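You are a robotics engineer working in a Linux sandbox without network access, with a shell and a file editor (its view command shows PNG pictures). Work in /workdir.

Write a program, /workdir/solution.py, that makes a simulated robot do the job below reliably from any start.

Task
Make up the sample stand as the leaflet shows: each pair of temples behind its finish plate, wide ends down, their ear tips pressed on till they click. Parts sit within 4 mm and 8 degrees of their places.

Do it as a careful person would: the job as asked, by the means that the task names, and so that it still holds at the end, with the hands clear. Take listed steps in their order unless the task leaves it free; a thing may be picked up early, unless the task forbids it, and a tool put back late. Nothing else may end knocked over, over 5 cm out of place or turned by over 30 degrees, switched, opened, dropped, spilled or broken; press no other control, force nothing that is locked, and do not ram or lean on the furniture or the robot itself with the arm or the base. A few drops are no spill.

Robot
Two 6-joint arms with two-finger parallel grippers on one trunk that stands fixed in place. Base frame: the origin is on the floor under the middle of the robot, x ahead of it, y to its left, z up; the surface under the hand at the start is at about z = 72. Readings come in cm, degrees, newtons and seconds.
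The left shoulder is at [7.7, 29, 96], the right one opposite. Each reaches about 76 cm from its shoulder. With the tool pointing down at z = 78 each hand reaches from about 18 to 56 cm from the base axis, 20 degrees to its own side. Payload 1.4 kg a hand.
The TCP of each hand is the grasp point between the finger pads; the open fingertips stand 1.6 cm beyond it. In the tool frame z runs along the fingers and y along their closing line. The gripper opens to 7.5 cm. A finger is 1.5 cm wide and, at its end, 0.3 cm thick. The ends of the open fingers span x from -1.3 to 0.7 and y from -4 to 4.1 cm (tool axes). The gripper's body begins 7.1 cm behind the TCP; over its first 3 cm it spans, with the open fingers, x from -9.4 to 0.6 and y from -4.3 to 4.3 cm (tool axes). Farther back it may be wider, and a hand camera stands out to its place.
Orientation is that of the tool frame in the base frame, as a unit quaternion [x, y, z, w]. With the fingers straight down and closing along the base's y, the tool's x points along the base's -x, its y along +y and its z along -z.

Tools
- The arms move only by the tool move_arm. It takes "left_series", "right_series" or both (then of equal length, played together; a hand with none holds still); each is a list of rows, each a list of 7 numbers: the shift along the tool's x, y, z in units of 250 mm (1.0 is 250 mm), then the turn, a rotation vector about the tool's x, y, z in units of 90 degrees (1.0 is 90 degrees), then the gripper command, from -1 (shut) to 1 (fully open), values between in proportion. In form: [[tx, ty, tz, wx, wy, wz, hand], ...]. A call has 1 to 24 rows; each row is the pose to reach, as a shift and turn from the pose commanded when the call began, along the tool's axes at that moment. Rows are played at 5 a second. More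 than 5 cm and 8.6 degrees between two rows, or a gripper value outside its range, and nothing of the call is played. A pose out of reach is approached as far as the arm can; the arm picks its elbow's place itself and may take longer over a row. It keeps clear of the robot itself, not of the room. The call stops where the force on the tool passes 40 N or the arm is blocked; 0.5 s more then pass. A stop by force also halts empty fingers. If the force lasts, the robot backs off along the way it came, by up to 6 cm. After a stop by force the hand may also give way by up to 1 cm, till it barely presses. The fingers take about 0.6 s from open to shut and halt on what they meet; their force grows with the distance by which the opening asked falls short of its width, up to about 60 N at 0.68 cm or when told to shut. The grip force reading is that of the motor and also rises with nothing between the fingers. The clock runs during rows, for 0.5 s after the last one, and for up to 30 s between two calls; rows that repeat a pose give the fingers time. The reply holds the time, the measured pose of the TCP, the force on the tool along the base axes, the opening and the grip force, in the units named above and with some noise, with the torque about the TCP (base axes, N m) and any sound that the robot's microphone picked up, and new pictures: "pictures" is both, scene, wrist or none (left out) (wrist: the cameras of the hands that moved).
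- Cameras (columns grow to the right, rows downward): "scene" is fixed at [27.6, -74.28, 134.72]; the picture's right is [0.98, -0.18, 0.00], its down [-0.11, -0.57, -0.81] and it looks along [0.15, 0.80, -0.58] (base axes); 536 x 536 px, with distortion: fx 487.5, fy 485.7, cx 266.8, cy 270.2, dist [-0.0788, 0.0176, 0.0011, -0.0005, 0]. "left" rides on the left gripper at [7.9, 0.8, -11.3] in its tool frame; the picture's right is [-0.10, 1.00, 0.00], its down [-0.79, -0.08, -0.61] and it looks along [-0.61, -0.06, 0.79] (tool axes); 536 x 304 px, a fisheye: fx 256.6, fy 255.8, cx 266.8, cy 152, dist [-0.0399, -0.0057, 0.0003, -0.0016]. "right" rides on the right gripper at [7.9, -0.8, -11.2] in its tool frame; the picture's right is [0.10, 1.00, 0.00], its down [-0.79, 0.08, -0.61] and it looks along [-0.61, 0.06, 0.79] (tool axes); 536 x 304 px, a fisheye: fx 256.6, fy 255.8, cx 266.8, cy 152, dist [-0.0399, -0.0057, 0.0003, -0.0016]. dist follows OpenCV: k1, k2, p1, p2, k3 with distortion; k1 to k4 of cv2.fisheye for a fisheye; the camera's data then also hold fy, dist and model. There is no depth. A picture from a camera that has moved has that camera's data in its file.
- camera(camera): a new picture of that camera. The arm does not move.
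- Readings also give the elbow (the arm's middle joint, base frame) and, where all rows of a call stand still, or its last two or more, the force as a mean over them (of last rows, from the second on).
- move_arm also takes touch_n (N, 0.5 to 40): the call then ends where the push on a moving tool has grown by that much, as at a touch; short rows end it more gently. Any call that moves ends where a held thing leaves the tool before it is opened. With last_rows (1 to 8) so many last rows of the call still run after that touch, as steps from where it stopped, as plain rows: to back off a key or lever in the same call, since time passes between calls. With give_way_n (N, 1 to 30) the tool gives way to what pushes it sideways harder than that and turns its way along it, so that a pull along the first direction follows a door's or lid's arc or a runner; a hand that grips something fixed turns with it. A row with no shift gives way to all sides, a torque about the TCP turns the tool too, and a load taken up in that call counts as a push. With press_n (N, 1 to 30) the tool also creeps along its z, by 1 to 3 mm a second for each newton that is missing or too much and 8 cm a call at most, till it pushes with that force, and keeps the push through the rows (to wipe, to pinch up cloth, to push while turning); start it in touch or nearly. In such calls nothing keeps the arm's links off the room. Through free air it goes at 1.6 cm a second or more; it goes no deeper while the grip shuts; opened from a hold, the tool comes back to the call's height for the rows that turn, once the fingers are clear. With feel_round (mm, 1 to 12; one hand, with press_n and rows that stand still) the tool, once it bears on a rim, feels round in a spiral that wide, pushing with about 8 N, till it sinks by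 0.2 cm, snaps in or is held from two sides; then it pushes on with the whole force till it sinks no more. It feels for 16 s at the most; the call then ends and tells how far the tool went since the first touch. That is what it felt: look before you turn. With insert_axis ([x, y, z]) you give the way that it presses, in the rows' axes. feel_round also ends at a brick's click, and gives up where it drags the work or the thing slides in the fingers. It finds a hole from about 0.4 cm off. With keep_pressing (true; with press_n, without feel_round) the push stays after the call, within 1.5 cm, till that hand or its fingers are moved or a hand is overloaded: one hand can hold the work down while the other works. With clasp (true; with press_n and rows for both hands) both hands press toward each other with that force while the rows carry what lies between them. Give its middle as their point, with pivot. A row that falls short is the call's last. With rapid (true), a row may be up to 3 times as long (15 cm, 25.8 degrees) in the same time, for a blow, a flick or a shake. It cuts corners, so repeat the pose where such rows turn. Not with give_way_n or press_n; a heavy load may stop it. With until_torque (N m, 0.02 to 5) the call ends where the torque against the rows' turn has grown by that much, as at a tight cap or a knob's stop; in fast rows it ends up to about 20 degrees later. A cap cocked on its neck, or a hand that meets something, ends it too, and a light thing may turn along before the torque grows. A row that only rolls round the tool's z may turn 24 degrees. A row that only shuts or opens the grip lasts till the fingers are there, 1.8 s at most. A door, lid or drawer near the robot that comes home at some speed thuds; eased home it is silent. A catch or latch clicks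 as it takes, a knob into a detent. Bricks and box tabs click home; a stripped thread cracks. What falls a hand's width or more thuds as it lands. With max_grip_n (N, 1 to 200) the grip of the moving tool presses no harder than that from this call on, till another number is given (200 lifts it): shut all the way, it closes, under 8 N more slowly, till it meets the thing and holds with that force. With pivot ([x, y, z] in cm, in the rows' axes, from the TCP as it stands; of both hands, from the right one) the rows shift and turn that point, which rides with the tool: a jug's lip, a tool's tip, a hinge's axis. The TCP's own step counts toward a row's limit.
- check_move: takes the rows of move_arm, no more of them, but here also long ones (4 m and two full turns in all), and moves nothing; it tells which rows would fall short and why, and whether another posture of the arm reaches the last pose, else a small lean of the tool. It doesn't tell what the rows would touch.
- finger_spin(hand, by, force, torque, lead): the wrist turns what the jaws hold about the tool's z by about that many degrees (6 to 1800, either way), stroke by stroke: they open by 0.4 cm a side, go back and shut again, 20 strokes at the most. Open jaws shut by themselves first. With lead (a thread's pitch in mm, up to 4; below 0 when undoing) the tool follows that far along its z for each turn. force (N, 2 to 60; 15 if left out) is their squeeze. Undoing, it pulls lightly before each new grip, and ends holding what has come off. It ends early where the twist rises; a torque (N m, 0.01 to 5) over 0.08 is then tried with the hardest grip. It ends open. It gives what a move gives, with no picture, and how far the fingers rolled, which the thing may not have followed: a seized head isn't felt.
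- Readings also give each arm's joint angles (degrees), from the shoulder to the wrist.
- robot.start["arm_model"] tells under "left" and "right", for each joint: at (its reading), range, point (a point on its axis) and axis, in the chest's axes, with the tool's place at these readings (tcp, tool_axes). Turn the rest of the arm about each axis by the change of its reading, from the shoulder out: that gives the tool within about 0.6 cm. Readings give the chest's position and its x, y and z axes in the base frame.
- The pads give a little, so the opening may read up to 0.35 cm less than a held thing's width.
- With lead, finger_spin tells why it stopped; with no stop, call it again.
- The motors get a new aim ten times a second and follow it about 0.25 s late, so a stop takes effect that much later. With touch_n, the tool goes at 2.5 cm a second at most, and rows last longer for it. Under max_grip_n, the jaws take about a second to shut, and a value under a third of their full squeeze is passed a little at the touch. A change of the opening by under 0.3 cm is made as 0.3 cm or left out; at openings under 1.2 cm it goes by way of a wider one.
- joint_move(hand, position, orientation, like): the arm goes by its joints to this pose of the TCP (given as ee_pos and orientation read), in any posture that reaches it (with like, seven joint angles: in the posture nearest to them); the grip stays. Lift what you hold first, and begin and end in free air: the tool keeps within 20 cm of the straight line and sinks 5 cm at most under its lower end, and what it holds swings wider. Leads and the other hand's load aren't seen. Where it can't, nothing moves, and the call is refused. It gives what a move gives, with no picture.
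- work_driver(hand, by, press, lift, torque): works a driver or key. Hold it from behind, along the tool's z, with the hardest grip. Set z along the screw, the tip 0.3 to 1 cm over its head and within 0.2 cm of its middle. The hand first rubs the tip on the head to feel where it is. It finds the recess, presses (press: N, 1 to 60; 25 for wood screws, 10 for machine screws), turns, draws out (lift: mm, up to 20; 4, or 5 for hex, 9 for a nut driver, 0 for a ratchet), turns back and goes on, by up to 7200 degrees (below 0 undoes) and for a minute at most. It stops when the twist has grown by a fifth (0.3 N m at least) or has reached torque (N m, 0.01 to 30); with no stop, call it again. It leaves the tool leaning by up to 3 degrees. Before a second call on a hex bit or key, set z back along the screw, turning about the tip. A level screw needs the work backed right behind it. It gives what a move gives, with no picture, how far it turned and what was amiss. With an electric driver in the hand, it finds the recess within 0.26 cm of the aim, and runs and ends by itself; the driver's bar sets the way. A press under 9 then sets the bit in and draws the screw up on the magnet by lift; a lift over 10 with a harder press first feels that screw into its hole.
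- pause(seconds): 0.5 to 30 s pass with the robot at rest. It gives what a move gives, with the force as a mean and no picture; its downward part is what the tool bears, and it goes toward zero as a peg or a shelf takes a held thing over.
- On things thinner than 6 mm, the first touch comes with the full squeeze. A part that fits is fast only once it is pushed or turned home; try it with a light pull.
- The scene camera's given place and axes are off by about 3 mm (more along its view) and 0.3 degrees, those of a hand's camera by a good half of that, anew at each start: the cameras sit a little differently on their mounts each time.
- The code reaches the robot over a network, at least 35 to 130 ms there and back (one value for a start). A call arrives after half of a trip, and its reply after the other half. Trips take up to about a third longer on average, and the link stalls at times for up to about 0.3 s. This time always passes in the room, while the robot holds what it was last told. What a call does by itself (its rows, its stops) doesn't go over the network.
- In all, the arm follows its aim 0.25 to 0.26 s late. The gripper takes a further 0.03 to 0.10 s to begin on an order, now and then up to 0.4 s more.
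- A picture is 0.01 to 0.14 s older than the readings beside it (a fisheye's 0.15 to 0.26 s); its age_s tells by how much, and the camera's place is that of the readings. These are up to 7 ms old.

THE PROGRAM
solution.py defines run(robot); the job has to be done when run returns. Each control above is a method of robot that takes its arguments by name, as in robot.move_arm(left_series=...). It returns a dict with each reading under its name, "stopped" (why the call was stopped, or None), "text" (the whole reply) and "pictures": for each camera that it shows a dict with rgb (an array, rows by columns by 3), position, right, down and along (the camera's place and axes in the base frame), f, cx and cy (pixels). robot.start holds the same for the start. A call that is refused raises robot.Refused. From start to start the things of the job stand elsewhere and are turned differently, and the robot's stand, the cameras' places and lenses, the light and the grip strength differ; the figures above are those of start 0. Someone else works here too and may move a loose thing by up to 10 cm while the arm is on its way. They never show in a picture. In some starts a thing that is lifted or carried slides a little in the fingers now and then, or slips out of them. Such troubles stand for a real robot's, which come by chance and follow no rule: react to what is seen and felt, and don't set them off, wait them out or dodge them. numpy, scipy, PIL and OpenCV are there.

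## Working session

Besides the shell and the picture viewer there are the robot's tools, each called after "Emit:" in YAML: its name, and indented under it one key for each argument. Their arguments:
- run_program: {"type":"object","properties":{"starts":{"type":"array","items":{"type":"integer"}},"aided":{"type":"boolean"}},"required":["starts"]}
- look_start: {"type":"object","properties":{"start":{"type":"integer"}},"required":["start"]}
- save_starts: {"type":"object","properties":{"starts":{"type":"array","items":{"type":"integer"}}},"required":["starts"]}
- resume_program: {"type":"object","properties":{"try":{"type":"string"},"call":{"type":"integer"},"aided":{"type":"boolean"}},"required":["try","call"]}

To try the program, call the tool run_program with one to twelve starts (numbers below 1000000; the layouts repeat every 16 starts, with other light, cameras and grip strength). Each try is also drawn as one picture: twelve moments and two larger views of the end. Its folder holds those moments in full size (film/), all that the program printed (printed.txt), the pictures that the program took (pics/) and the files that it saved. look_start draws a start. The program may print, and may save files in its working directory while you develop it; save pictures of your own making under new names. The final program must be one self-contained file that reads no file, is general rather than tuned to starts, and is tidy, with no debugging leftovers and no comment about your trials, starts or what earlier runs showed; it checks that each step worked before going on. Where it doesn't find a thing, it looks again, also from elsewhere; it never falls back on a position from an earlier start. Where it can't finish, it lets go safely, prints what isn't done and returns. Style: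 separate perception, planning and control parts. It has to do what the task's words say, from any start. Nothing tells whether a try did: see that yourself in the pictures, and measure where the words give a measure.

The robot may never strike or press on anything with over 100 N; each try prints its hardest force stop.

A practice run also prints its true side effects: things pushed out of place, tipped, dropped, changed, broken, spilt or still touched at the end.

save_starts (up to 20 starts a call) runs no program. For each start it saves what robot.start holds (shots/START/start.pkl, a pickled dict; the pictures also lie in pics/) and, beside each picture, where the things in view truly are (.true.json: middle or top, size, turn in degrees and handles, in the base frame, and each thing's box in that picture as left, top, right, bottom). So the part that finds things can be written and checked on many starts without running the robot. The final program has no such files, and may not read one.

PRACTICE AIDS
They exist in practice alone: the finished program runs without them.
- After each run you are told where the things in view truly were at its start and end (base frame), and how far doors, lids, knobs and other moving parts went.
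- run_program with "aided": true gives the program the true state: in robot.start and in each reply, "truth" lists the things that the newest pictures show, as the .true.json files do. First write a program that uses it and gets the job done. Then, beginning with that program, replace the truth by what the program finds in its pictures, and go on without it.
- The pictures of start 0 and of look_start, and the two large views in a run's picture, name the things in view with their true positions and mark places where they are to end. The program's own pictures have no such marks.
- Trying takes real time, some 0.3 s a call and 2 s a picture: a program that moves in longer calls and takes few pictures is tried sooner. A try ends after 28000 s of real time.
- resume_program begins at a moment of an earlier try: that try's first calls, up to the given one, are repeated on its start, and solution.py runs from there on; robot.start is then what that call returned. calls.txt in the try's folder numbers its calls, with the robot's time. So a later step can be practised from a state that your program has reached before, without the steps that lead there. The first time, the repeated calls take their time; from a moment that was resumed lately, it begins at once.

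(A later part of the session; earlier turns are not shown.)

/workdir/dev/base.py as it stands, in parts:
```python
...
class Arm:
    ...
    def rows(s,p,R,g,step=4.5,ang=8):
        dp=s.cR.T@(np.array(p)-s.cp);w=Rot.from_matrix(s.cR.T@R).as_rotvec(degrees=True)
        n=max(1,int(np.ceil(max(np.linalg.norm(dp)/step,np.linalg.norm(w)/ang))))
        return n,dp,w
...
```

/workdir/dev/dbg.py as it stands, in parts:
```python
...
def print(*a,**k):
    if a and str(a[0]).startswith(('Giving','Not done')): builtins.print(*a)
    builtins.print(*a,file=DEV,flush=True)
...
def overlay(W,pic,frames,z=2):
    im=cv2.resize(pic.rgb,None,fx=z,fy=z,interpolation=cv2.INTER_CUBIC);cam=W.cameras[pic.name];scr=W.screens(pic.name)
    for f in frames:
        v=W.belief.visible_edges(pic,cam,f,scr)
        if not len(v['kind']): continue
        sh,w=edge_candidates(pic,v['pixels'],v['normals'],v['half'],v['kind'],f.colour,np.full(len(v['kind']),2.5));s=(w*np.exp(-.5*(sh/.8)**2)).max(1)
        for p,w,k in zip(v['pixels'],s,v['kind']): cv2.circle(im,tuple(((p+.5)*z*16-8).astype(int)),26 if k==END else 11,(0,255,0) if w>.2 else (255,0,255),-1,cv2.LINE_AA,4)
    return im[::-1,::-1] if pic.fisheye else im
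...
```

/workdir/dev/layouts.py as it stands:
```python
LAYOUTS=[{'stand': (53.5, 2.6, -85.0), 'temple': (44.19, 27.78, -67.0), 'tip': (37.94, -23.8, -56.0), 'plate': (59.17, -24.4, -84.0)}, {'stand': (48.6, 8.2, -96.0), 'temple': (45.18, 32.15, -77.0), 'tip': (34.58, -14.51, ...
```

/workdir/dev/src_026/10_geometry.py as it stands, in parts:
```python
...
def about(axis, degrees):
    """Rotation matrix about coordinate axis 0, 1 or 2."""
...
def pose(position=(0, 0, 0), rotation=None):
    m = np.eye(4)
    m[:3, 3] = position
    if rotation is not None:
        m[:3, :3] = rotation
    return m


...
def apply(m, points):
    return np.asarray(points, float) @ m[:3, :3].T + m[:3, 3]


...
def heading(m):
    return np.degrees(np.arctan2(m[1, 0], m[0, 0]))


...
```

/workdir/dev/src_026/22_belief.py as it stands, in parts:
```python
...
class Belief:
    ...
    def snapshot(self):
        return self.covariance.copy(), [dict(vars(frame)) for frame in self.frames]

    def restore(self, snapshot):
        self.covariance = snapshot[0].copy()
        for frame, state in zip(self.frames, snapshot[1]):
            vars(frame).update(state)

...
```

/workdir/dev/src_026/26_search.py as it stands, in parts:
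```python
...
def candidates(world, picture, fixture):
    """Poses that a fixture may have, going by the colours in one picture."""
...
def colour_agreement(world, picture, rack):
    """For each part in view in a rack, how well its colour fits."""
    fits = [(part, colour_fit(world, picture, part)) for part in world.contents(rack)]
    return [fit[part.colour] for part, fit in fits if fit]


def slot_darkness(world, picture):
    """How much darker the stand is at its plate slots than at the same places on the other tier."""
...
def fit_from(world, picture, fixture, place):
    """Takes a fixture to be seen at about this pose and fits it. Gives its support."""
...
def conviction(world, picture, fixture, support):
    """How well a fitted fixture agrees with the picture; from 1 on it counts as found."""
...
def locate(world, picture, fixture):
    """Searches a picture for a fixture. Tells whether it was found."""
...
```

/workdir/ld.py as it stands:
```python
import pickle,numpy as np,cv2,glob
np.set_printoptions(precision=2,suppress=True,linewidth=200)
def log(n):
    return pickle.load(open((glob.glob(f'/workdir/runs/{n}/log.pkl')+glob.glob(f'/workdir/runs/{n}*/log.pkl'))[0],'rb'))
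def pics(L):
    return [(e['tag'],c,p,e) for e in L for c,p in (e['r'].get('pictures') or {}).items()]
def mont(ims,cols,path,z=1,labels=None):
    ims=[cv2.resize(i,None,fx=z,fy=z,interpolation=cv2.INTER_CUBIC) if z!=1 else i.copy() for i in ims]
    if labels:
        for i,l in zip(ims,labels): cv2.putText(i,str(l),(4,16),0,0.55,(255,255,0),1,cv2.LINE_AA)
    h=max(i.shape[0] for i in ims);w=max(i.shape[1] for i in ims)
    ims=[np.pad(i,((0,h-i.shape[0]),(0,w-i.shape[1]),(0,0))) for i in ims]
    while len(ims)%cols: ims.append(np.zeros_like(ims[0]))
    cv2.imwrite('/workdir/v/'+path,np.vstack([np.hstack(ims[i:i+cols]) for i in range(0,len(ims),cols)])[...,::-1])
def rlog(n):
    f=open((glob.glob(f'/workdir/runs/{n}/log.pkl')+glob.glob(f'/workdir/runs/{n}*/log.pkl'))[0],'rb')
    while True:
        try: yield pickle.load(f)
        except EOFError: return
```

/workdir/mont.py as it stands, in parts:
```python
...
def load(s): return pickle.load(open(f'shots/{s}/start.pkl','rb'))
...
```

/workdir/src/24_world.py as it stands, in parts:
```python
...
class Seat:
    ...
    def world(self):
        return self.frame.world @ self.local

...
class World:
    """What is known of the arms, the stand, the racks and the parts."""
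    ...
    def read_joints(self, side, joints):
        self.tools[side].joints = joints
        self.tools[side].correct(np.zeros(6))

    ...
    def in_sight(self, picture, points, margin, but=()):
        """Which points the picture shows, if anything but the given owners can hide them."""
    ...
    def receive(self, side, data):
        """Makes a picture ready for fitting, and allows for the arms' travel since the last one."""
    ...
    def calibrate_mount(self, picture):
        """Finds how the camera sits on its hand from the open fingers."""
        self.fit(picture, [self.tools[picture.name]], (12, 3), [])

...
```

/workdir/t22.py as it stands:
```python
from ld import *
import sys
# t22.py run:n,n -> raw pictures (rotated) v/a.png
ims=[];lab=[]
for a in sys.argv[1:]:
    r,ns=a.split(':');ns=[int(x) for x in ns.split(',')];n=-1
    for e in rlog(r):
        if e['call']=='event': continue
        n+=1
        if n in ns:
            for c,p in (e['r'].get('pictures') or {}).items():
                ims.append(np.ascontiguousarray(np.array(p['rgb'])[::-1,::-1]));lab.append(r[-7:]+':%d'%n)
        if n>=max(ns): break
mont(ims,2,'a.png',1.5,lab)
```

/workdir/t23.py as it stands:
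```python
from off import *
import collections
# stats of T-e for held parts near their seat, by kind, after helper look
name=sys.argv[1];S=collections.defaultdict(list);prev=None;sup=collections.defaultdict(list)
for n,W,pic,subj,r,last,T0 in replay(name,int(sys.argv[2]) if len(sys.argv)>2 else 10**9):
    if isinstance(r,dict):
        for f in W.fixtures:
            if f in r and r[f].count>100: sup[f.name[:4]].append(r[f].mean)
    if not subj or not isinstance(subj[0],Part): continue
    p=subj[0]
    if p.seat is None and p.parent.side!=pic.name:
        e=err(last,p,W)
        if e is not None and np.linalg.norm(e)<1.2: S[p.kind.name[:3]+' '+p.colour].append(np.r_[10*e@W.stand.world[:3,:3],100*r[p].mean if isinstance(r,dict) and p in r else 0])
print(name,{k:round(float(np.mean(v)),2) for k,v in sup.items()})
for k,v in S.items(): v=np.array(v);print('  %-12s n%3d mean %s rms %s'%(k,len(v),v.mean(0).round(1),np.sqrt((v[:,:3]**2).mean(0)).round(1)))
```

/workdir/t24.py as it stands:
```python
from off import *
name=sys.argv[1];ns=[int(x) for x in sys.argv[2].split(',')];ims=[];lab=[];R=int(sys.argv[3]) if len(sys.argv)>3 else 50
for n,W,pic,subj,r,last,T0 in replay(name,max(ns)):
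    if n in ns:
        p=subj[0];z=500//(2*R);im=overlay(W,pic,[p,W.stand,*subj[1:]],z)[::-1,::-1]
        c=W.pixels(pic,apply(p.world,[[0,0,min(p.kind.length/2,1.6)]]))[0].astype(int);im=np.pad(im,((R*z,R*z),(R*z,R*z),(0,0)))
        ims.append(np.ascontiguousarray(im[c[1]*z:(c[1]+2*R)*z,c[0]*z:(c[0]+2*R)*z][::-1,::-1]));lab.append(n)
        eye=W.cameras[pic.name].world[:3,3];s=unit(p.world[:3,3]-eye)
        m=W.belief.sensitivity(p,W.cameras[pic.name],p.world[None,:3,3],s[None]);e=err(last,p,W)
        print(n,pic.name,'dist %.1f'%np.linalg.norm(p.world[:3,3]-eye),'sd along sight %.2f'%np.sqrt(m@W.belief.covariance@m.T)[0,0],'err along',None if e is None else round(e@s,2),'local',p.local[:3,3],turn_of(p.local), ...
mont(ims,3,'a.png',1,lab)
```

```bash
cd /workdir; grep -v '^  [0-9]' runs/026_start51/dev.txt | cut -c1-150 | grep -A70 'PICK gold plate' | grep -v '^   q' | head -64; grep -v '^  [0-9]' runs/026_start55/dev.txt | cut -c1-150 | grep -v '^   q\|^   hover' | head -90 | tail -76
```

```text
[652 962s] PICK gold plate right hand, yaw 90, pitch 52, depth 1.15
[662 976s] picked w 3.88 off [-0.1  -0.02 -0.17] [0.38 0.95 0.37]
[662 976s] PLACE gold plate stand [-10.8  -2.6   2. ] gold
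Trying again: the right hand does not reach that far
[719 1051s] PLACE gold plate stand [ 3.6 -2.6  2. ] copper
   hover (0, 0) gap [ 0.21 -0.94 -0.16 -0.12 -0.7  -0.29] foot [-0.2   0.12  0.45]
   dip True foot [-0.04  0.   -0.82]
   home foot [-0.05  0.02 -0.8 ]
[750 1088s] placed [-0.47  0.02 -0.06] cpu 100
[750 1088s] PICK gold plate left hand, yaw 90, pitch 44, depth 1.15
[763 1114s] picked w 3.88 off [-0.11  0.01  0.06] [0.31 0.37 0.65]
[763 1114s] PLACE gold plate stand [-10.8  -2.6   2. ] gold
   hover (0, 0) gap [-0.16  0.6   0.08 -0.06 -0.79 -0.06] foot [0.12 0.2  0.39]
   dip False foot [0.06 0.46 0.05]
   hover (0, 0) gap [ 0.71  0.26  0.62  0.08 -0.27  0.18] foot [0.07 0.08 0.21]
   dip False foot [0.07 0.8  0.05]
   hover (0, 0.17) gap [ 0.16 -0.03  0.51 -0.13  0.58 -0.13] foot [0.06 0.29 0.25]
   dip False foot [0.03 1.13 0.04]
   hover (0, -0.17) gap [ 0.57 -0.9  -0.13 -0.04 -0.1  -0.17] foot [0.05 0.02 0.44]
   dip False foot [ 0.13 -0.29 -0.72]
Trying again: the gold plate did not go in
[839 1204s] PLACE gold plate stand [-10.8  -2.6   2. ] gold
   hover (0, 0) gap [-0.39 -0.64  0.11 -0.11 -0.34 -0.3 ] foot [0.05 0.22 0.37]
   dip False foot [ 0.06 -0.09 -0.07]
   hover (0, 0) gap [-1.12 -0.46  0.04 -0.15  0.33 -0.2 ] foot [0.07 0.27 0.39]
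   dip False foot [0.02 0.78 0.03]
   hover (0, 0.17) gap [ 0.06 -0.9   0.5  -0.22  0.7  -0.32] foot [0.01 0.3  0.26]
   dip False foot [-0.01  1.31  0.02]
   hover (0, -0.17) gap [-1.02 -0.47  0.17 -0.24 -0.09 -0.25] foot [0.06 0.08 0.35]
   dip True foot [ 0.11 -0.17 -0.74]
   home foot [ 0.12 -0.19 -0.76]
[906 1276s] placed [0.37 0.17 0.03] cpu 110
[906 1276s] PICK nickel plate right hand, yaw 90, pitch 44, depth 1.15
[919 1296s] picked w 3.88 off [ 0.06 -0.01 -0.2 ] [-0.43  1.39 -0.25]
[919 1296s] PLACE nickel plate stand [-3.6 -2.6  2. ] nickel
   hover (0, 0) gap [ 0.4   0.02 -0.44  0.06  0.13  0.02] foot [-0.17  0.12  0.53]
   dip True foot [ 0.18 -0.06 -0.67]
   home foot [ 0.09 -0.1  -0.77]
[942 1330s] placed [-0.43 -0.18  0.09] cpu 115
[942 1330s] PICK copper plate right hand, yaw 90, pitch 44, depth 1.15
[953 1349s] picked w 3.88 off [ 0.05 -0.03 -0.16] [-0.2   0.1   0.19]
[953 1349s] PLACE copper plate stand [ 3.6 -2.6  2. ] copper
   hover (0, 0) gap [ 0.16 -0.88  0.09  0.08  0.63 -0.3 ] foot [-0.17  0.11  0.38]
   dip False foot [-0.27  0.12  0.07]
   hover (0, 0) gap [-0.1  -0.4   0.35  0.22 -0.16 -0.03] foot [-0.13  0.11  0.3 ]
   dip False foot [-0.2   0.16  0.09]
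   hover (0, 0.17) gap [-0.62  0.89  0.23 -0.04  0.68 -0.12] foot [-0.05  0.31  0.34]
   dip False foot [-0.2   0.49  0.05]
   hover (0, -0.17) gap [ 0.39 -0.79 -0.5  -0.29 -0.33 -0.24] foot [-0.22 -0.02  0.56]
   dip False foot [-0.15 -0.27  0.06]
Trying again: the copper plate did not go in
[1026 1435s] PLACE copper plate stand [ 3.6 -2.6  2. ] copper
   hover (0, 0) gap [ 0.88 -0.13  0.2   0.13  0.75  0.24] foot [-0.12  0.06  0.35]
   dip False foot [-0.31  0.39  0.07]
   hover (0, 0) gap [0.94 0.61 0.62 0.23 0.11 0.68] foot [-0.04  0.02  0.22]
   dip False foot [-0.16  0.26  0.09]
   hover (0, 0.17) gap [0.78 0.25 0.15 0.52 1.25 0.07] foot [-0.1   0.23  0.37]
   dip False foot [-0.3   0.59  0.08]
   hover (0, -0.17) gap [-0.13  0.85  0.05  0.36  0.15  0.1 ] foot [-0.08 -0.03  0.39]
   dip False foot [-0.21  0.15  0.09]
Trying again: the copper plate did not go in
[1120 1540s] PLACE copper plate stand [ 3.6 -2.6  2. ] copper
   hover (0, 0) gap [ 1.01 -0.77  0.35  0.64  2.14  0.07] foot [-0.14 -0.01  0.34]
[18 41s] inspected ear tip rack [ 49.7  -13.16 -95.25] green blue brown green red brown blue red
[20 44s] inspected plate rack [ 62.54 -23.91 -72.96] nickel gold black copper
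[22 50s] inspected stand [ 61.36   1.45 -89.25] 
[25 59s] inspected stand [ 61.41   1.44 -89.21] 
[25 59s] PICK nickel temple left hand, yaw 90, pitch 48, depth 5.2
[37 80s] picked w 0.32 off [ 0.23 -0.   -0.12] [-0.61  1.78 -0.52]
[37 80s] PLACE nickel temple stand [-2.   2.6  2. ] nickel
   dip True foot [ 0.    0.   -0.59]
   home foot [ 0.08  0.06 -1.72]
[63 119s] placed [-0.12  0.1   0.03] cpu 22
[63 119s] PICK nickel temple left hand, yaw 90, pitch 40, depth 4.2
[78 141s] picked w 0.32 off [ 0.06 -0.06  0.04] [ 0.64 -0.14  0.11]
[78 141s] PLACE nickel temple stand [-5.2  2.6  2. ] nickel
   dip False foot [-0.14  0.06 -0.13]
   dip False foot [ 0.04  0.02 -0.07]
   dip False foot [ 0.02  0.27 -0.02]
   dip False foot [ 0.09 -0.08 -0.04]
Trying again: the nickel temple did not go in
[191 271s] PLACE nickel temple stand [-5.2  2.6  2. ] nickel
   dip False foot [-0.14 -0.04 -0.05]
   dip False foot [ 0.05  0.05 -0.04]
   dip False foot [ 0.05  0.4  -0.69]
   dip False foot [ 0.06 -0.17 -0.03]
Trying again: the nickel temple did not go in
[261 346s] PLACE nickel temple stand [-5.2  2.6  2. ] nickel
   dip False foot [ 0.08  0.04 -0.06]
   dip False foot [ 0.05  0.05 -0.06]
   dip False foot [ 0.03  0.41 -0.12]
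   dip False foot [ 0.08  0.26 -0.04]
Trying again: the nickel temple did not go in
[338 432s] PLACE nickel temple stand [-5.2  2.6  2. ] nickel
   dip False foot [ 0.06 -0.06  0.01]
   dip True foot [ 0.01 -0.15 -0.64]
   home foot [ 0.05 -0.16 -1.57]
[383 476s] placed [-0.82  0.52 -0.3 ] cpu 40
[383 476s] PICK gold temple left hand, yaw 90, pitch 40, depth 4.2
[397 500s] picked w 0.32 off [ 0.09 -0.01  0.05] [-0.02  0.41 -0.21]
[397 500s] PLACE gold temple stand [-9.2  2.6  2. ] gold
   dip True foot [-0.01 -0.01 -0.82]
   home foot [ 0.09  0.05 -1.74]
[418 523s] placed [2.46 0.27 0.2 ] cpu 45
[418 523s] PICK gold temple left hand, yaw 90, pitch 32, depth 2.6
[431 543s] picked w 0.21 off [-0.03  0.03 -0.08] [-0.37 -0.27 -0.02]
[431 543s] PLACE gold temple stand [-12.4   2.6   2. ] gold
   dip True foot [ 0.   -0.   -0.78]
   home foot [ 0.08  0.02 -1.72]
[453 568s] placed [0.95 0.04 0.12] cpu 49
[453 568s] PICK black temple left hand, yaw 90, pitch 52, depth 5.2
[466 606s] picked w 0.32 off [ 0.21  0.01 -0.1 ] [-0.63  0.8  -0.3 ]
[466 606s] PLACE black temple stand [2.  2.6 2. ] copper
   dip True foot [-0.03 -0.04 -0.71]
   home foot [ 0.03  0.07 -1.72]
[494 656s] placed [ 1.84  0.01 -0.11] cpu 80
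[494 656s] PICK black temple right hand, yaw 90, pitch 52, depth 5.2
[512 688s] picked w 0.32 off [-0.11  0.   -0.02] [-0.11 -0.41  0.09]
[512 688s] PLACE black temple stand [12.4  2.6  2. ] black
   dip True foot [-0.01  0.05 -0.61]
   home foot [-0.01  0.12 -1.8 ]
[542 721s] placed [0.43 0.29 0.19] cpu 86
[542 721s] PICK black temple left hand, yaw 90, pitch 60, depth 2.6
[555 757s] picked w 0.21 off [ 0.12 -0.   -0.15] [0.09 0.93 0.04]
[555 757s] PLACE black temple stand [9.2 2.6 2. ] black
   dip True foot [-0.06 -0.01 -1.24]
   home foot [-0.01  0.08 -1.81]
[598 815s] placed [0.36 0.25 0.07] cpu 106
[598 815s] PICK copper temple left hand, yaw 90, pitch 56, depth 5.2
[612 843s] picked w 0.32 off [ 0.13  0.02 -0.01] [-0.71  0.43 -0.17]
[612 843s] PLACE copper temple stand [5.2 2.6 2. ] copper
   dip True foot [-0.06  0.03 -0.98]
   home foot [ 0.    0.05 -1.78]
[633 869s] placed [2.27 0.16 0.18] cpu 115
[633 869s] PICK copper temple left hand, yaw 90, pitch 52, depth 5.2
[651 898s] picked w 0.32 off [ 0.17 -0.   -0.09] [0.47 0.16 0.45]
[651 898s] PLACE copper temple stand [2.  2.6 2. ] copper
   dip True foot [ 0.02 -0.05 -0.6 ]
   home foot [ 0.08  0.02 -1.74]
```

```bash
cd /workdir; grep -A40 '^\[78 141s\] PLACE' runs/026_start55/dev.txt | cut -c1-150 | grep -v '^   q'; python t24.py 026_start55 84,85,87,88,94,95 40
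```

```text
[78 141s] PLACE nickel temple stand [-5.2  2.6  2. ] nickel
  81 l sta 72,67/193 pla 75,85/47 | mv [-0.2 -1.2 -3.9] 71/39 T-e [ 0.2 -2.1  0.3] tilt 1(1) z 77.2
  82 r sta 54,52/394 tem 40,37/189 ear 53,53/20 | mv [-0.1 -0.5 -0.2] 50/27 T-e [ 0.1 -1.5  2.6] tilt 1(4) z 77.2
  84 l sta 71,66/208 pla 70,45/56 | mv [-1.  -1.7 -1. ] 72/40 T-e [ 0.5 -2.9  3.2] tilt 5(0) z 77.1
  85 r sta 55,53/391 tem 39,38/189 ear 57,57/20 | mv [ 0.1 -0.  -0.1] 27/27 T-e [ 0.4 -3.3  4. ] tilt 5(1) z 77.1
  96 l sta 64,59/252 pla 71,76/46 | mv [-2.1 -0.1  0. ] 67/38 T-e [-0.2 -2.5  2.9] tilt 6(2) z 75.8
  97 r sta 56,53/391 tem 41,40/188 ear 57,57/20 | mv [0.1 0.  0.1] 32/25 T-e [-0.3 -3.2  2.6] tilt 6(2) z 75.8
  104 l sta 65,60/250 pla 72,81/48 | mv [ 0.6 -0.4  0.7] 72/39 T-e [-0.  -3.5  1.5] tilt 6(2) z 75.9
  105 r sta 55,52/389 tem 42,40/188 ear 62,62/20 | mv [ 0.2 -0.1 -0.1] 33/25 T-e [-0.1 -3.5  1.2] tilt 6(2) z 75.9
  112 l sta 78,75/158 pla 80,87/36 | mv [ 2.  -0.7  3.9] 70/40 T-e [-0.5 -5.7 -1.6] tilt 4(2) z 77.5
  113 r sta 56,53/395 tem 40,40/188 ear 62,62/20 | mv [ 0.  -0.  -0.1] - T-e [-0.5 -5.7 -1.6] tilt 4(2) z 77.5
  120 l sta 75,71/186 pla 74,84/47 | mv [-1.8  0.4 -3.7] 77/40 T-e [-0.2 -3.1  3.5] tilt 5(1) z 77.4
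  121 r sta 54,51/389 tem 40,40/188 ear 68,68/19 | mv [0.1 0.  0.1] 47/27 T-e [-0.1 -2.1  3.1] tilt 5(1) z 77.3
  128 l sta 64,59/248 pla 77,83/44 | mv [ 0.1 -0.9 -0.1] 68/38 T-e [-0.6 -2.7  2.5] tilt 7(2) z 75.8
  129 r sta 54,52/388 tem 41,41/188 ear 70,70/19 | mv [-0.1  0.1 -0.1] 27/25 T-e [-0.7 -3.1  2.5] tilt 7(2) z 75.8
  136 l sta 69,65/203 pla 75,82/45 | mv [ 3.  -1.6  6.8] 72/39 T-e [-2.  -5.6 -4. ] tilt 6(1) z 76.0
  137 r sta 55,52/388 tem 41,40/188 ear 69,69/19 | mv [0.1 0.  0. ] 26/27 T-e [-2.  -5.1 -4.1] tilt 6(1) z 76.0
   hover (0, 0) gap [ 0.52  1.29  2.13 -0.18 -1.13 -0.39] foot [-0.01  0.19  0.61]
  141 l sta 69,64/203 pla 66,74/45 | mv [-2.7  1.3 -5.7] 73/39 T-e [-0.1 -3.4  2. ] tilt 9(2) z 75.8
  142 r sta 54,52/389 tem 41,40/188 ear 69,69/19 | mv [ 0.  -0.1  0. ] 39/25 T-e [ 0.  -2.2  1.8] tilt 9(2) z 75.8
   dip False foot [-0.14  0.06 -0.13]
  145 l sta 62,56/218 pla 79,87/44 | mv [ 0.7  0.5 -1.2] 70/39 T-e [-0.9 -1.6  0.8] tilt 7(0) z 76.1
  146 r sta 56,53/388 tem 40,40/188 ear 69,69/19 | mv [ 0.2  0.1 -0.1] 27/27 T-e [-1.  -1.6  0.8] tilt 7(0) z 76.1
  150 l sta 69,64/192 pla 80,84/42 | mv [ 0.1 -0.2  0.3] 70/39 T-e [-1.3 -1.6  1.1] tilt 6(1) z 76.5
  151 r sta 54,51/387 tem 41,41/188 ear 71,71/19 | mv [ 0. -0.  0.] 40/27 T-e [-1.3 -1.   1. ] tilt 6(1) z 76.5
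   hover (0, 0) gap [ 0.07  0.39 -0.65  0.19 -0.02 -0.3 ] foot [0.12 0.19 0.6 ]
  155 l sta 59,53/225 pla 80,84/40 | mv [ 0.4 -0.1  0.8] 70/38 T-e [-0.7 -1.5  1.2] tilt 7(0) z 75.8
  156 r sta 54,50/388 tem 42,41/188 ear 72,72/19 | mv [ 0.  -0.  -0.1] 40/26 T-e [-0.7 -1.1  1.1] tilt 7(1) z 75.8
   dip False foot [ 0.04  0.02 -0.07]
  159 l sta 65,59/209 pla 79,84/42 | mv [ 0.1  0.5 -1.1] 69/39 T-e [-0.7 -1.4  0.1] tilt 7(0) z 76.2
  160 r sta 55,52/385 tem 42,41/188 ear 70,70/19 | mv [0.  0.1 0. ] 29/27 T-e [-0.7 -1.7  0.1] tilt 7(0) z 76.2
  163 l sta 66,61/196 pla 80,83/40 | mv [-0.1  0.   0.2] 68/38 T-e [-1.2 -2.   0.9] tilt 6(0) z 76.3
  164 r sta 55,52/386 tem 41,41/188 ear 71,71/19 | mv [ 0.1 -0.1 -0. ] 48/27 T-e [-1.1 -1.4  0.7] tilt 6(1) z 76.3
  167 l sta 67,62/196 pla 78,84/41 | mv [ 0.3 -0.7  0.2] 70/38 T-e [-1.2 -0.6 -0.4] tilt 6(0) z 76.3
  168 r sta 54,51/386 tem 42,41/187 ear 72,72/19 | mv [0.  0.1 0. ] 48/27 T-e [-1.1 -0.3 -0.6] tilt 6(0) z 76.3
   hover (0, 0.17) gap [ 0.77 -0.16 -0.18  0.01 -0.23  0.  ] foot [0.06 0.27 0.46]
  172 l sta 61,55/207 pla 82,84/37 | mv [-0.  -0.3  0.8] 70/37 T-e [-0.8 -0.8  0.2] tilt 7(0) z 75.8
  173 r sta 53,50/386 tem 40,39/187 ear 72,72/19 | mv [ 0. -0.  0.] 45/26 T-e [-0.8 -0.5  0.2] tilt 7(0) z 75.8
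84 left dist 18.1 sd along sight 0.13 err along -0.4 local [ 4.48 -0.02  6.7 ] [ 107.03 -106.52  -35.03] offs [-0.13  0.49  0.37  3.38 -2.76  5.71]
85 right dist 31.7 sd along sight 0.10 err along -0.21 local [ 4.49 -0.02  6.66] [ 106.65 -106.1   -35.51] offs [ 0.1   0.17  0.3  -2.49  1.74  1.61]
```

View /workdir/v/a.png

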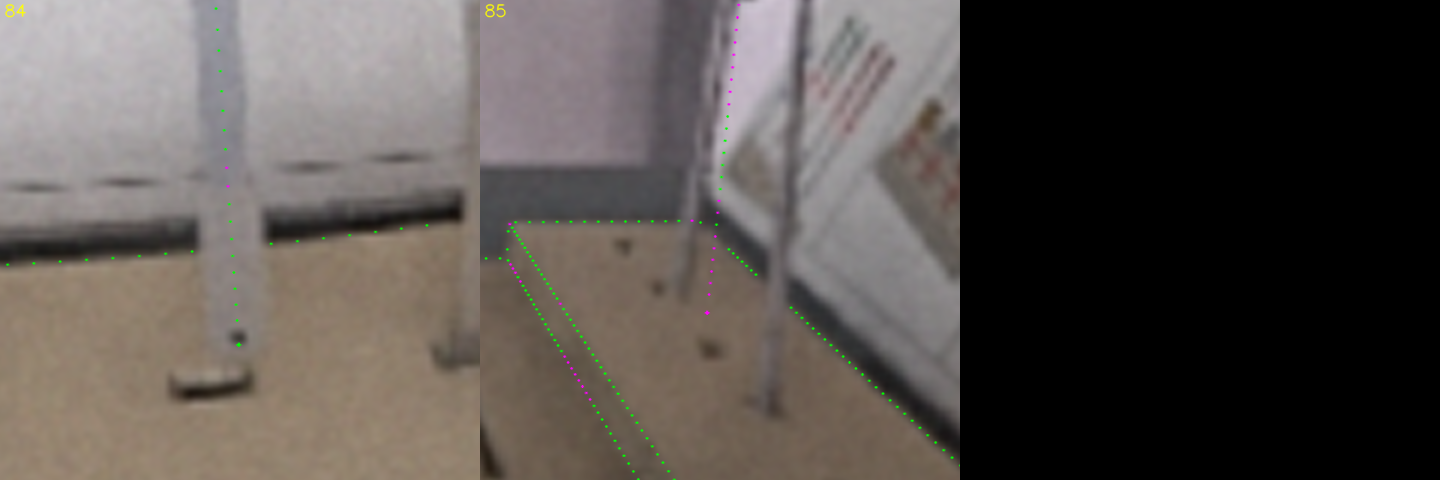

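```bash
cd /workdir; cat cl.py; python cl.py 026_start55 79 97; python t22.py 026_start55:81,82,84,85,96,97; cp v/a.png v/b.png
```

```text
"""print control calls: python cl.py run a b"""
import sys,glob
from ld import *
for _f in ('10_geometry',): exec(open('/workdir/src/%s.py'%_f).read())
def exact(side,r):
    read=pose(r[side+'_ee_pos'],Rotation.from_quat(r[side+'_orientation']).as_matrix());q=np.delete(r[side+'_joint angles'],2)
    T=forward(side,q);gap=np.r_[read[:3,3]-T[:3,3],turn_of(read@inverse(T))];w=np.array([60]*3+[12]*3)
    return q+np.linalg.lstsq(np.vstack([w[:,None]*jacobian(side,q,T[:3,3]),20*np.eye(6)]),np.r_[w*gap,np.zeros(6)],rcond=None)[0]
def calls(name):
    n=-1;cmd={};q={}
    for e in rlog(name):
        if e['call']=='event': continue
        n+=1;r=e['r']
        if e['call']=='camera': yield n,e['kw']['camera'],None,None,None,r;continue
        for h in SIDES:
            new=exact(h,r)
            if e['call']=='joint_move' and e['kw']['hand']==h: cmd[h]=pose(e['kw']['position'],Rotation.from_quat(e['kw']['orientation']).as_matrix())
            if h+'_series' in e['kw']:
                Ts=[cmd[h]@pose(np.array(x[:3])*25,turn(np.array(x[3:6])*90)) for x in e['kw'][h+'_series']];cmd[h]=Ts[-1]
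                A=[joints_for(h,T) for T in Ts]
                if r['stopped']: cmd[h]=forward(h,new)
                if all(a is not None for a in A): yield n,h,q[h],np.array(A),new,r
            q[h]=new
if __name__=='__main__':
    a,b=map(int,sys.argv[2:4])
    for n,h,q0,A,q1,r in calls(sys.argv[1]):
        if a<=n<=b:
            if A is None: print(n,h[0],'pic');continue
            want=A[-1]+[0,.18,.18,0,0,0]-q0
            print(n,h[0],'%2d'%len(A),'want',want,'got',q1-q0,'miss',q1-q0-want, q1.round() if len(A)>6 else '')
79 l 16 want [  9.09  53.74 -88.99  40.01   7.36  10.69] got [  8.99  54.05 -89.46  40.26   7.42  10.39] miss [-0.1   0.31 -0.46  0.26  0.07 -0.3 ] [ 27.  60.  48.  32. 110.  15.]
80 r  7 want [ 3.74  0.43 -0.26 -2.67  1.37  4.01] got [ 3.66  0.54 -0.21 -2.83  1.42  4.16] miss [-0.09  0.11  0.05 -0.16  0.05  0.15] [ 14.  55.  61.  39.  53. -50.]
81 l pic
82 r pic
83 l 12 want [ -0.73   8.02 -16.34  12.34  -2.19   1.35] got [ -0.69   7.96 -16.77  12.6   -2.4    1.12] miss [ 0.05 -0.06 -0.43  0.26 -0.21 -0.23] [ 26.  68.  31.  45. 108.  17.]
84 l pic
85 r pic
86 l  6 want [-0.02  0.79 -0.13 -0.45  0.84 -0.  ] got [ 0.1   1.48 -1.35  0.25  1.08 -0.08] miss [ 0.12  0.69 -1.21  0.69  0.24 -0.08] 
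87 l  3 want [-0.   -0.17  0.13  0.   -0.   -0.15] got [ 0.08 -0.29 -0.48  0.32  0.   -0.03] miss [ 0.08 -0.12 -0.61  0.32  0.    0.12] 
88 l  3 want [-0.    0.43  0.13  0.    0.25 -0.  ] got [ 0.09  0.02  0.73 -0.16  0.33  0.09] miss [ 0.09 -0.41  0.6  -0.16  0.08  0.09] 
89 l  6 want [-0.    0.13 -0.22  0.    0.37  0.59] got [-0.07 -0.49  0.38 -0.54  0.48  0.51] miss [-0.07 -0.62  0.6  -0.54  0.1  -0.09] 
90 l  3 want [-0.    0.43  0.13  0.   -0.3  -0.  ] got [-0.05  0.65 -2.08  0.77 -0.37  0.01] miss [-0.05  0.22 -2.21  0.77 -0.07  0.01] 
91 l  6 want [-0.    0.13  1.17  0.   -0.    0.17] got [-0.08  1.12  0.38  0.66  0.   -0.  ] miss [-0.08  0.99 -0.79  0.66  0.   -0.17] 
92 l pic
94 l pic
96 l pic
97 r pic
```

View /workdir/v/b.png

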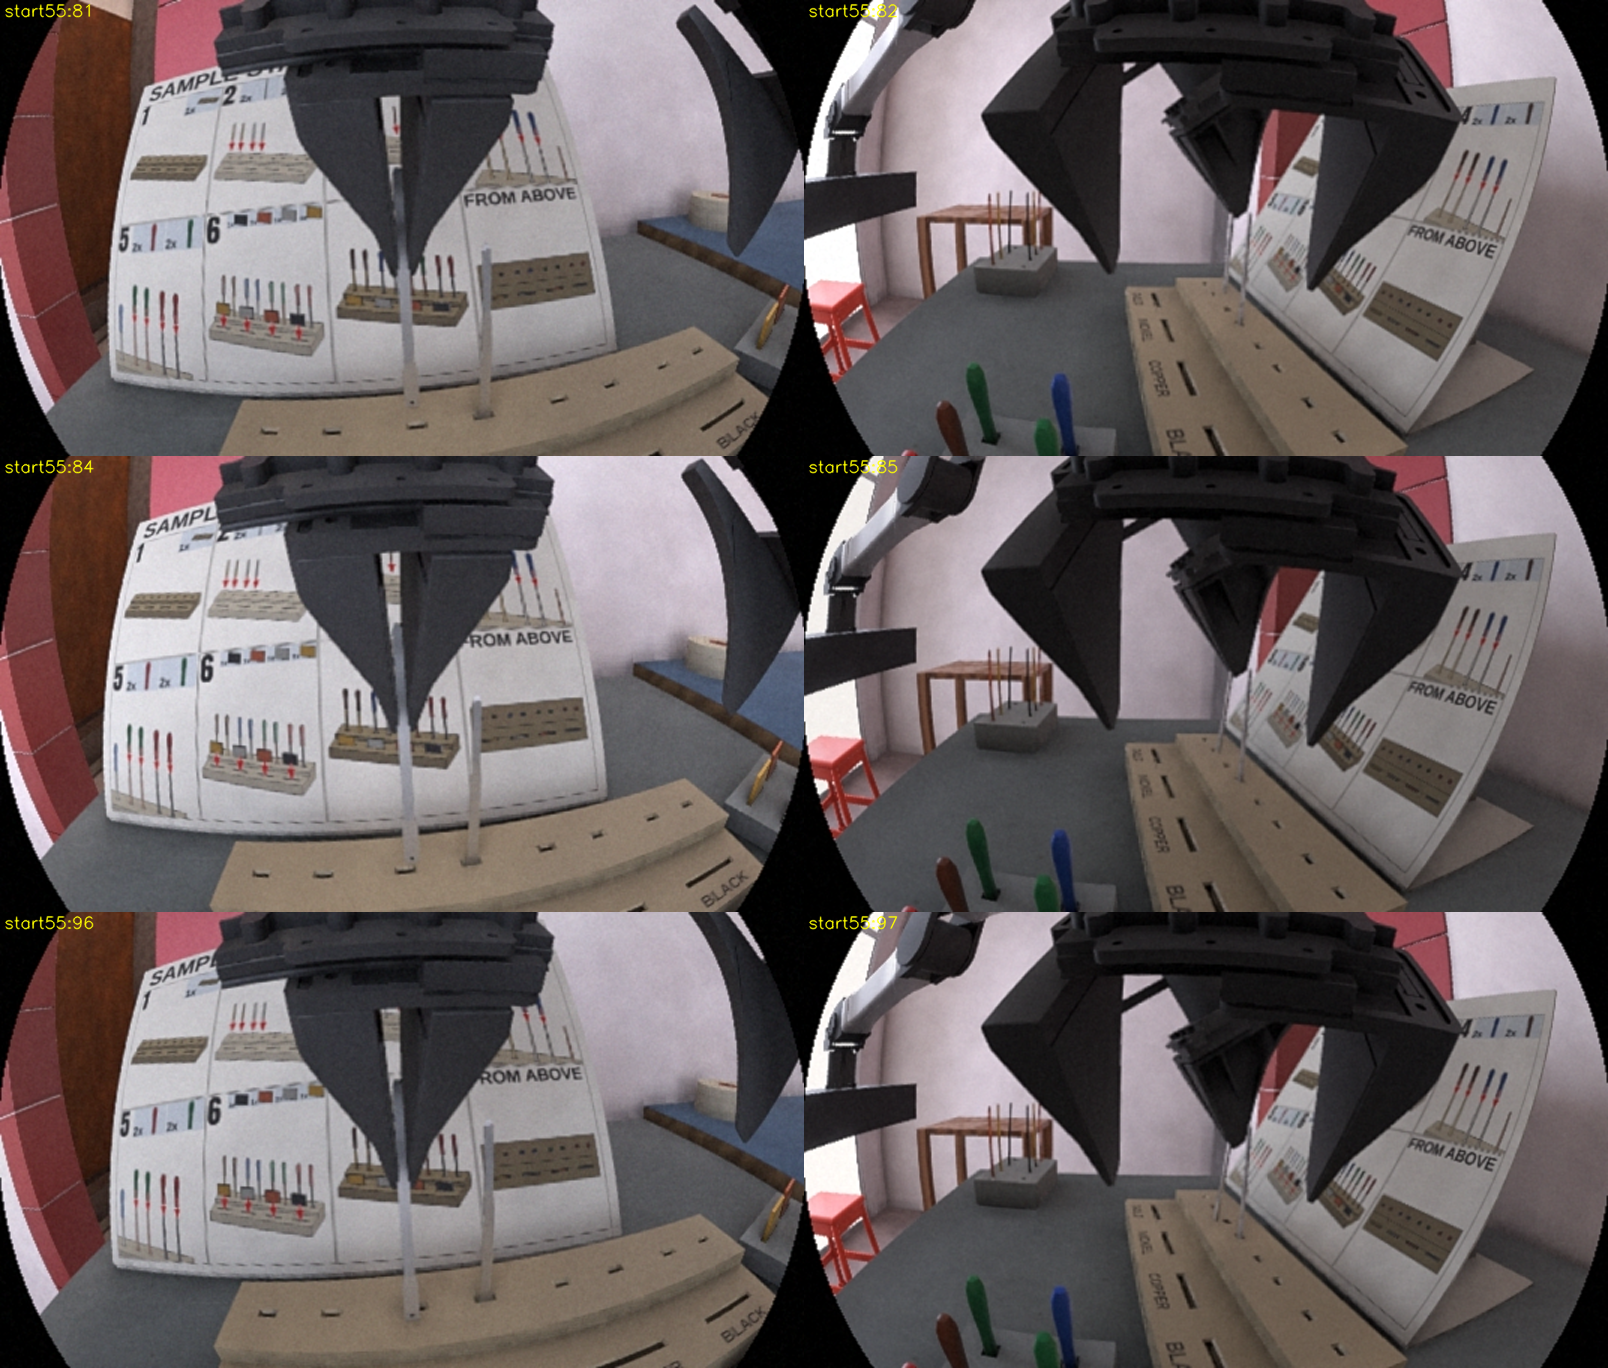

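```bash
cd /workdir
ls runs; cat > t31.py <<'E'
from off import *
# collect overview pictures (calibrate.. before first name_colours top-level event) -> /tmp/ovs.pkl
out=[]
for d in sorted(glob.glob('runs/02[2-9]*')+glob.glob('runs/0[3-9]*')):
    if not os.path.exists(d+'/log.pkl'): continue
    st=int(d.split('start')[1].split('_')[0]);last=None;n=-1;seen=set()
    for e in rlog(d[5:]):
        if e['call']!='event': n+=1;last=e['r'];continue
        if n>60: break
        if e['name']=='locate' and n not in seen and not any(e['known']):
            seen.add(n);side=list(last['pictures'])[0];out.append(dict(run=d[5:],n=n,layout=st%16,side=side,data=last['pictures'][side],arms=e['arms']))
pickle.dump(out,open('dev/ovs.pkl','wb'));print(len(out),sorted({(o['layout']) for o in out}))
E
python t31.py
```

```text
002_start9
003_start1
004_start1
006_start1
007_start1
007_start17
008_start17
009_start11
009_start2
009_start22
009_start25
009_start31
009_start8
010_start2
011_start2
012_start19
012_start3
012_start4
013_start2
013_start3
014_start3
015_start3
016_start3
017_start3
018_start11
018_start21
018_start22
018_start25
018_start26
018_start4
019_start0
019_start2
019_start21
019_start22
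020_start0
020_start2
020_start21
020_start22
021_start0
022_start0
022_start2
022_start21
022_start22
023_start0
024_start0
025_start0
026_start48
026_start49
026_start50
026_start51
026_start53
026_start54
026_start55
026_start56
026_start58
026_start59
70 [0, 1, 2, 3, 5, 6, 7, 8, 10, 11]
```

```bash
cd /workdir; cat > t32.py <<'E'
from off import *
O=pickle.load(open('dev/ovs.pkl','rb'))[int(sys.argv[1])::2];res=[]
for o in O:
    L=LAYOUTS[o['layout']];W=World()
    for h,(j,op) in o['arms'].items(): W.read_joints(h,j);W.tools[h].opening=op
    pic=W.receive(o['side'],o['data']);W.calibrate_mount(pic);line='%s:%d %s'%(o['run'][-2:],o['n'],o['side'][0])
    for f,key in zip(W.fixtures,('stand','temple','tip','plate')):
        t=np.array(L[key]);pts=apply(pose((*t[:2],72),about(2,t[2])),f.shape.spheres[:,:3]);vis=W.in_sight(pic,pts,0).mean()
        before=W.belief.snapshot();rows=[]
        for place in candidates(W,pic,f):
            s=fit_from(W,pic,f,place);ok=np.linalg.norm(f.world[:2,3]-t[:2])<5 and abs((heading(f.world)-t[2]+180)%360-180)<8
            if s:
                c=conviction(W,pic,f,s);col=slot_darkness(W,pic) if f is W.stand else np.mean(colour_agreement(W,pic,f) or [0])
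                rows.append((ok,c,s.mean,s.count,col,s.weakest))
            W.belief.restore(before)
        res.append((o['run'],o['n'],key,vis,np.linalg.norm(W.cameras[pic.name].world[:3,3]-(*t[:2],72)),rows));locate(W,pic,f)
pickle.dump(res,open('/tmp/sv%s.pkl'%sys.argv[1],'wb'))
E
cat > t33.py <<'E'
import pickle,numpy as np
R=sum((pickle.load(open('/tmp/sv%d.pkl'%i,'rb')) for i in (0,1)),[])
for key in ('stand','temple','tip','plate'):
    r=[x for x in R if x[2]==key];v=[x for x in r if x[3]>.75 and x[4]<62]
    print(key,'visible',len(v),'found',sum(any(a[0] and a[1]>1 for a in x[5]) for x in v),'false',sum(any(not a[0] and a[1]>1 for a in x[5]) for x in r))
    print('  missed:','; '.join('%s:%d v%.2f d%d %s'%(x[0][-2:],x[1],x[3],x[4],max([(round(float(a[2]),2),a[3],round(float(a[4]),2)) for a in x[5] if a[0]],default='none')) for x in v if not any(a[0] and a[1]>1 for a in x[5])))
    w=sorted([(round(float(a[2]*a[4]),2),round(float(a[2]),2),a[3],round(float(a[4]),2),x[0][-2:],x[1]) for x in r for a in x[5] if not a[0] and a[3]>80],reverse=True)[:8];print('  wrong:',w)
E
time (python t32.py 0 & python t32.py 1; wait); python t33.py
```

```text
stand visible 47 found 39 false 0
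  missed: 53:4 v0.76 d54 none; 56:6 v0.85 d54 none; 21:6 v0.78 d56 none; 53:6 v0.79 d56 none; 55:4 v0.86 d53 none; 56:4 v0.81 d56 none; 56:16 v0.82 d57 none; 59:12 v0.85 d49 none
  wrong: [(0.1, 0.75, 115, 0.13, '59', 34), (0.1, 0.49, 360, 0.2, '53', 4), (0.09, 0.76, 109, 0.11, '59', 46), (0.08, 0.78, 92, 0.1, '59', 8), (0.08, 0.34, 163, 0.22, '48', 10), (0.08, 0.25, 233, 0.33, 't2', 10), (0.07, 0.33, 441, 0.22, '48', 12), (0.05, 0.21, 169, 0.22, '50', 10)]
temple visible 40 found 20 false 0
  missed: 21:8 v0.90 d58 (0.48, 134, 0.55); 22:6 v1.00 d59 none; 53:8 v0.85 d57 none; 54:6 v1.00 d59 none; 55:6 v1.00 d59 none; 56:6 v1.00 d57 (0.63, 182, 0.67); 56:10 v1.00 d49 none; 58:4 v1.00 d49 (0.62, 188, 0.66); 58:22 v1.00 d56 none; 59:6 v1.00 d56 (0.66, 157, 0.57); t0:6 v1.00 d61 none; t2:6 v1.00 d61 (0.63, 174, 0.66); 21:6 v1.00 d57 none; 50:6 v1.00 d61 (0.63, 175, 0.61); 50:10 v0.83 d48 (0.39, 117, 0.5); 53:6 v1.00 d56 none; 56:8 v0.90 d58 (0.56, 145, 0.44); 59:20 v1.00 d55 (0.66, 157, 0.54); 59:32 v1.00 d56 (0.67, 157, 0.55); 59:44 v1.00 d56 (0.66, 157, 0.58)
  wrong: [(0.29, 0.57, 126, 0.5, '58', 14), (0.27, 0.41, 111, 0.64, '48', 8), (0.24, 0.49, 149, 0.49, '53', 4), (0.22, 0.34, 185, 0.66, '58', 20), (0.22, 0.34, 130, 0.65, '55', 8), (0.22, 0.33, 186, 0.66, '58', 20), (0.21, 0.4, 187, 0.52, '58', 16), (0.21, 0.34, 120, 0.61, '21', 8)]
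tip visible 39 found 27 false 1
  missed: 55:10 v0.91 d60 (0.41, 170, 0.07); 55:14 v0.98 d52 (0.64, 92, 0.85); 56:14 v0.98 d56 (0.64, 188, 0.53); 59:10 v1.00 d57 (0.39, 178, 0.37); t0:6 v0.77 d42 (0.82, 86, 0.95); 48:4 v1.00 d57 (0.4, 169, 0.57); 56:4 v1.00 d55 (0.7, 194, 0.61); 56:16 v0.76 d52 (0.44, 125, 0.63); 58:10 v0.81 d42 (0.73, 95, 0.98); 59:24 v1.00 d57 (0.4, 177, 0.38); 59:36 v1.00 d57 (0.38, 177, 0.4); 59:48 v1.00 d57 (0.39, 177, 0.37)
  wrong: [(0.58, 0.63, 170, 0.92, '55', 10), (0.58, 0.63, 169, 0.92, '55', 10), (0.24, 0.48, 172, 0.5, '59', 12), (0.14, 0.3, 172, 0.48, '58', 4), (0.13, 0.25, 181, 0.52, '55', 12), (0.12, 0.58, 150, 0.21, '59', 44), (0.11, 0.7, 150, 0.16, '59', 32), (0.11, 0.7, 150, 0.16, '59', 32)]
plate visible 41 found 16 false 1
  missed: t2:8 v0.76 d43 none; t2:12 v0.99 d55 none; 48:6 v0.77 d51 none; 50:8 v0.77 d43 none; 50:12 v0.99 d55 none; 51:4 v1.00 d58 none; 53:8 v1.00 d47 none; 55:6 v0.84 d52 none; 58:18 v1.00 d53 none; 59:18 v1.00 d61 (0.32, 182, 0.86); 59:30 v1.00 d61 (0.34, 182, 0.71); 59:42 v1.00 d61 (0.34, 181, 0.85); t0:6 v0.77 d51 none; t2:6 v0.92 d50 none; t2:14 v1.00 d61 none; 21:6 v0.84 d55 none; 48:12 v1.00 d55 none; 49:8 v1.00 d47 (0.4, 186, 0.62); 50:6 v0.90 d51 none; 53:6 v0.84 d55 none; 55:12 v1.00 d57 none; 56:12 v0.86 d61 none; 58:10 v1.00 d49 none; 59:4 v1.00 d61 (0.33, 182, 0.86); 59:32 v1.00 d46 (0.39, 189, 0.66)
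  wrong: [(0.39, 0.43, 145, 0.91, '55', 10), (0.27, 0.4, 185, 0.67, '58', 20), (0.22, 0.58, 185, 0.37, '59', 12), (0.2, 0.53, 107, 0.37, '58', 10), (0.19, 0.37, 146, 0.52, '48', 12), (0.19, 0.32, 145, 0.61, '21', 6), (0.18, 0.37, 123, 0.5, '50', 4), (0.18, 0.35, 145, 0.53, '48', 12)]
real	5m34.943s
user	10m39.585s
sys	0m21.944s
```

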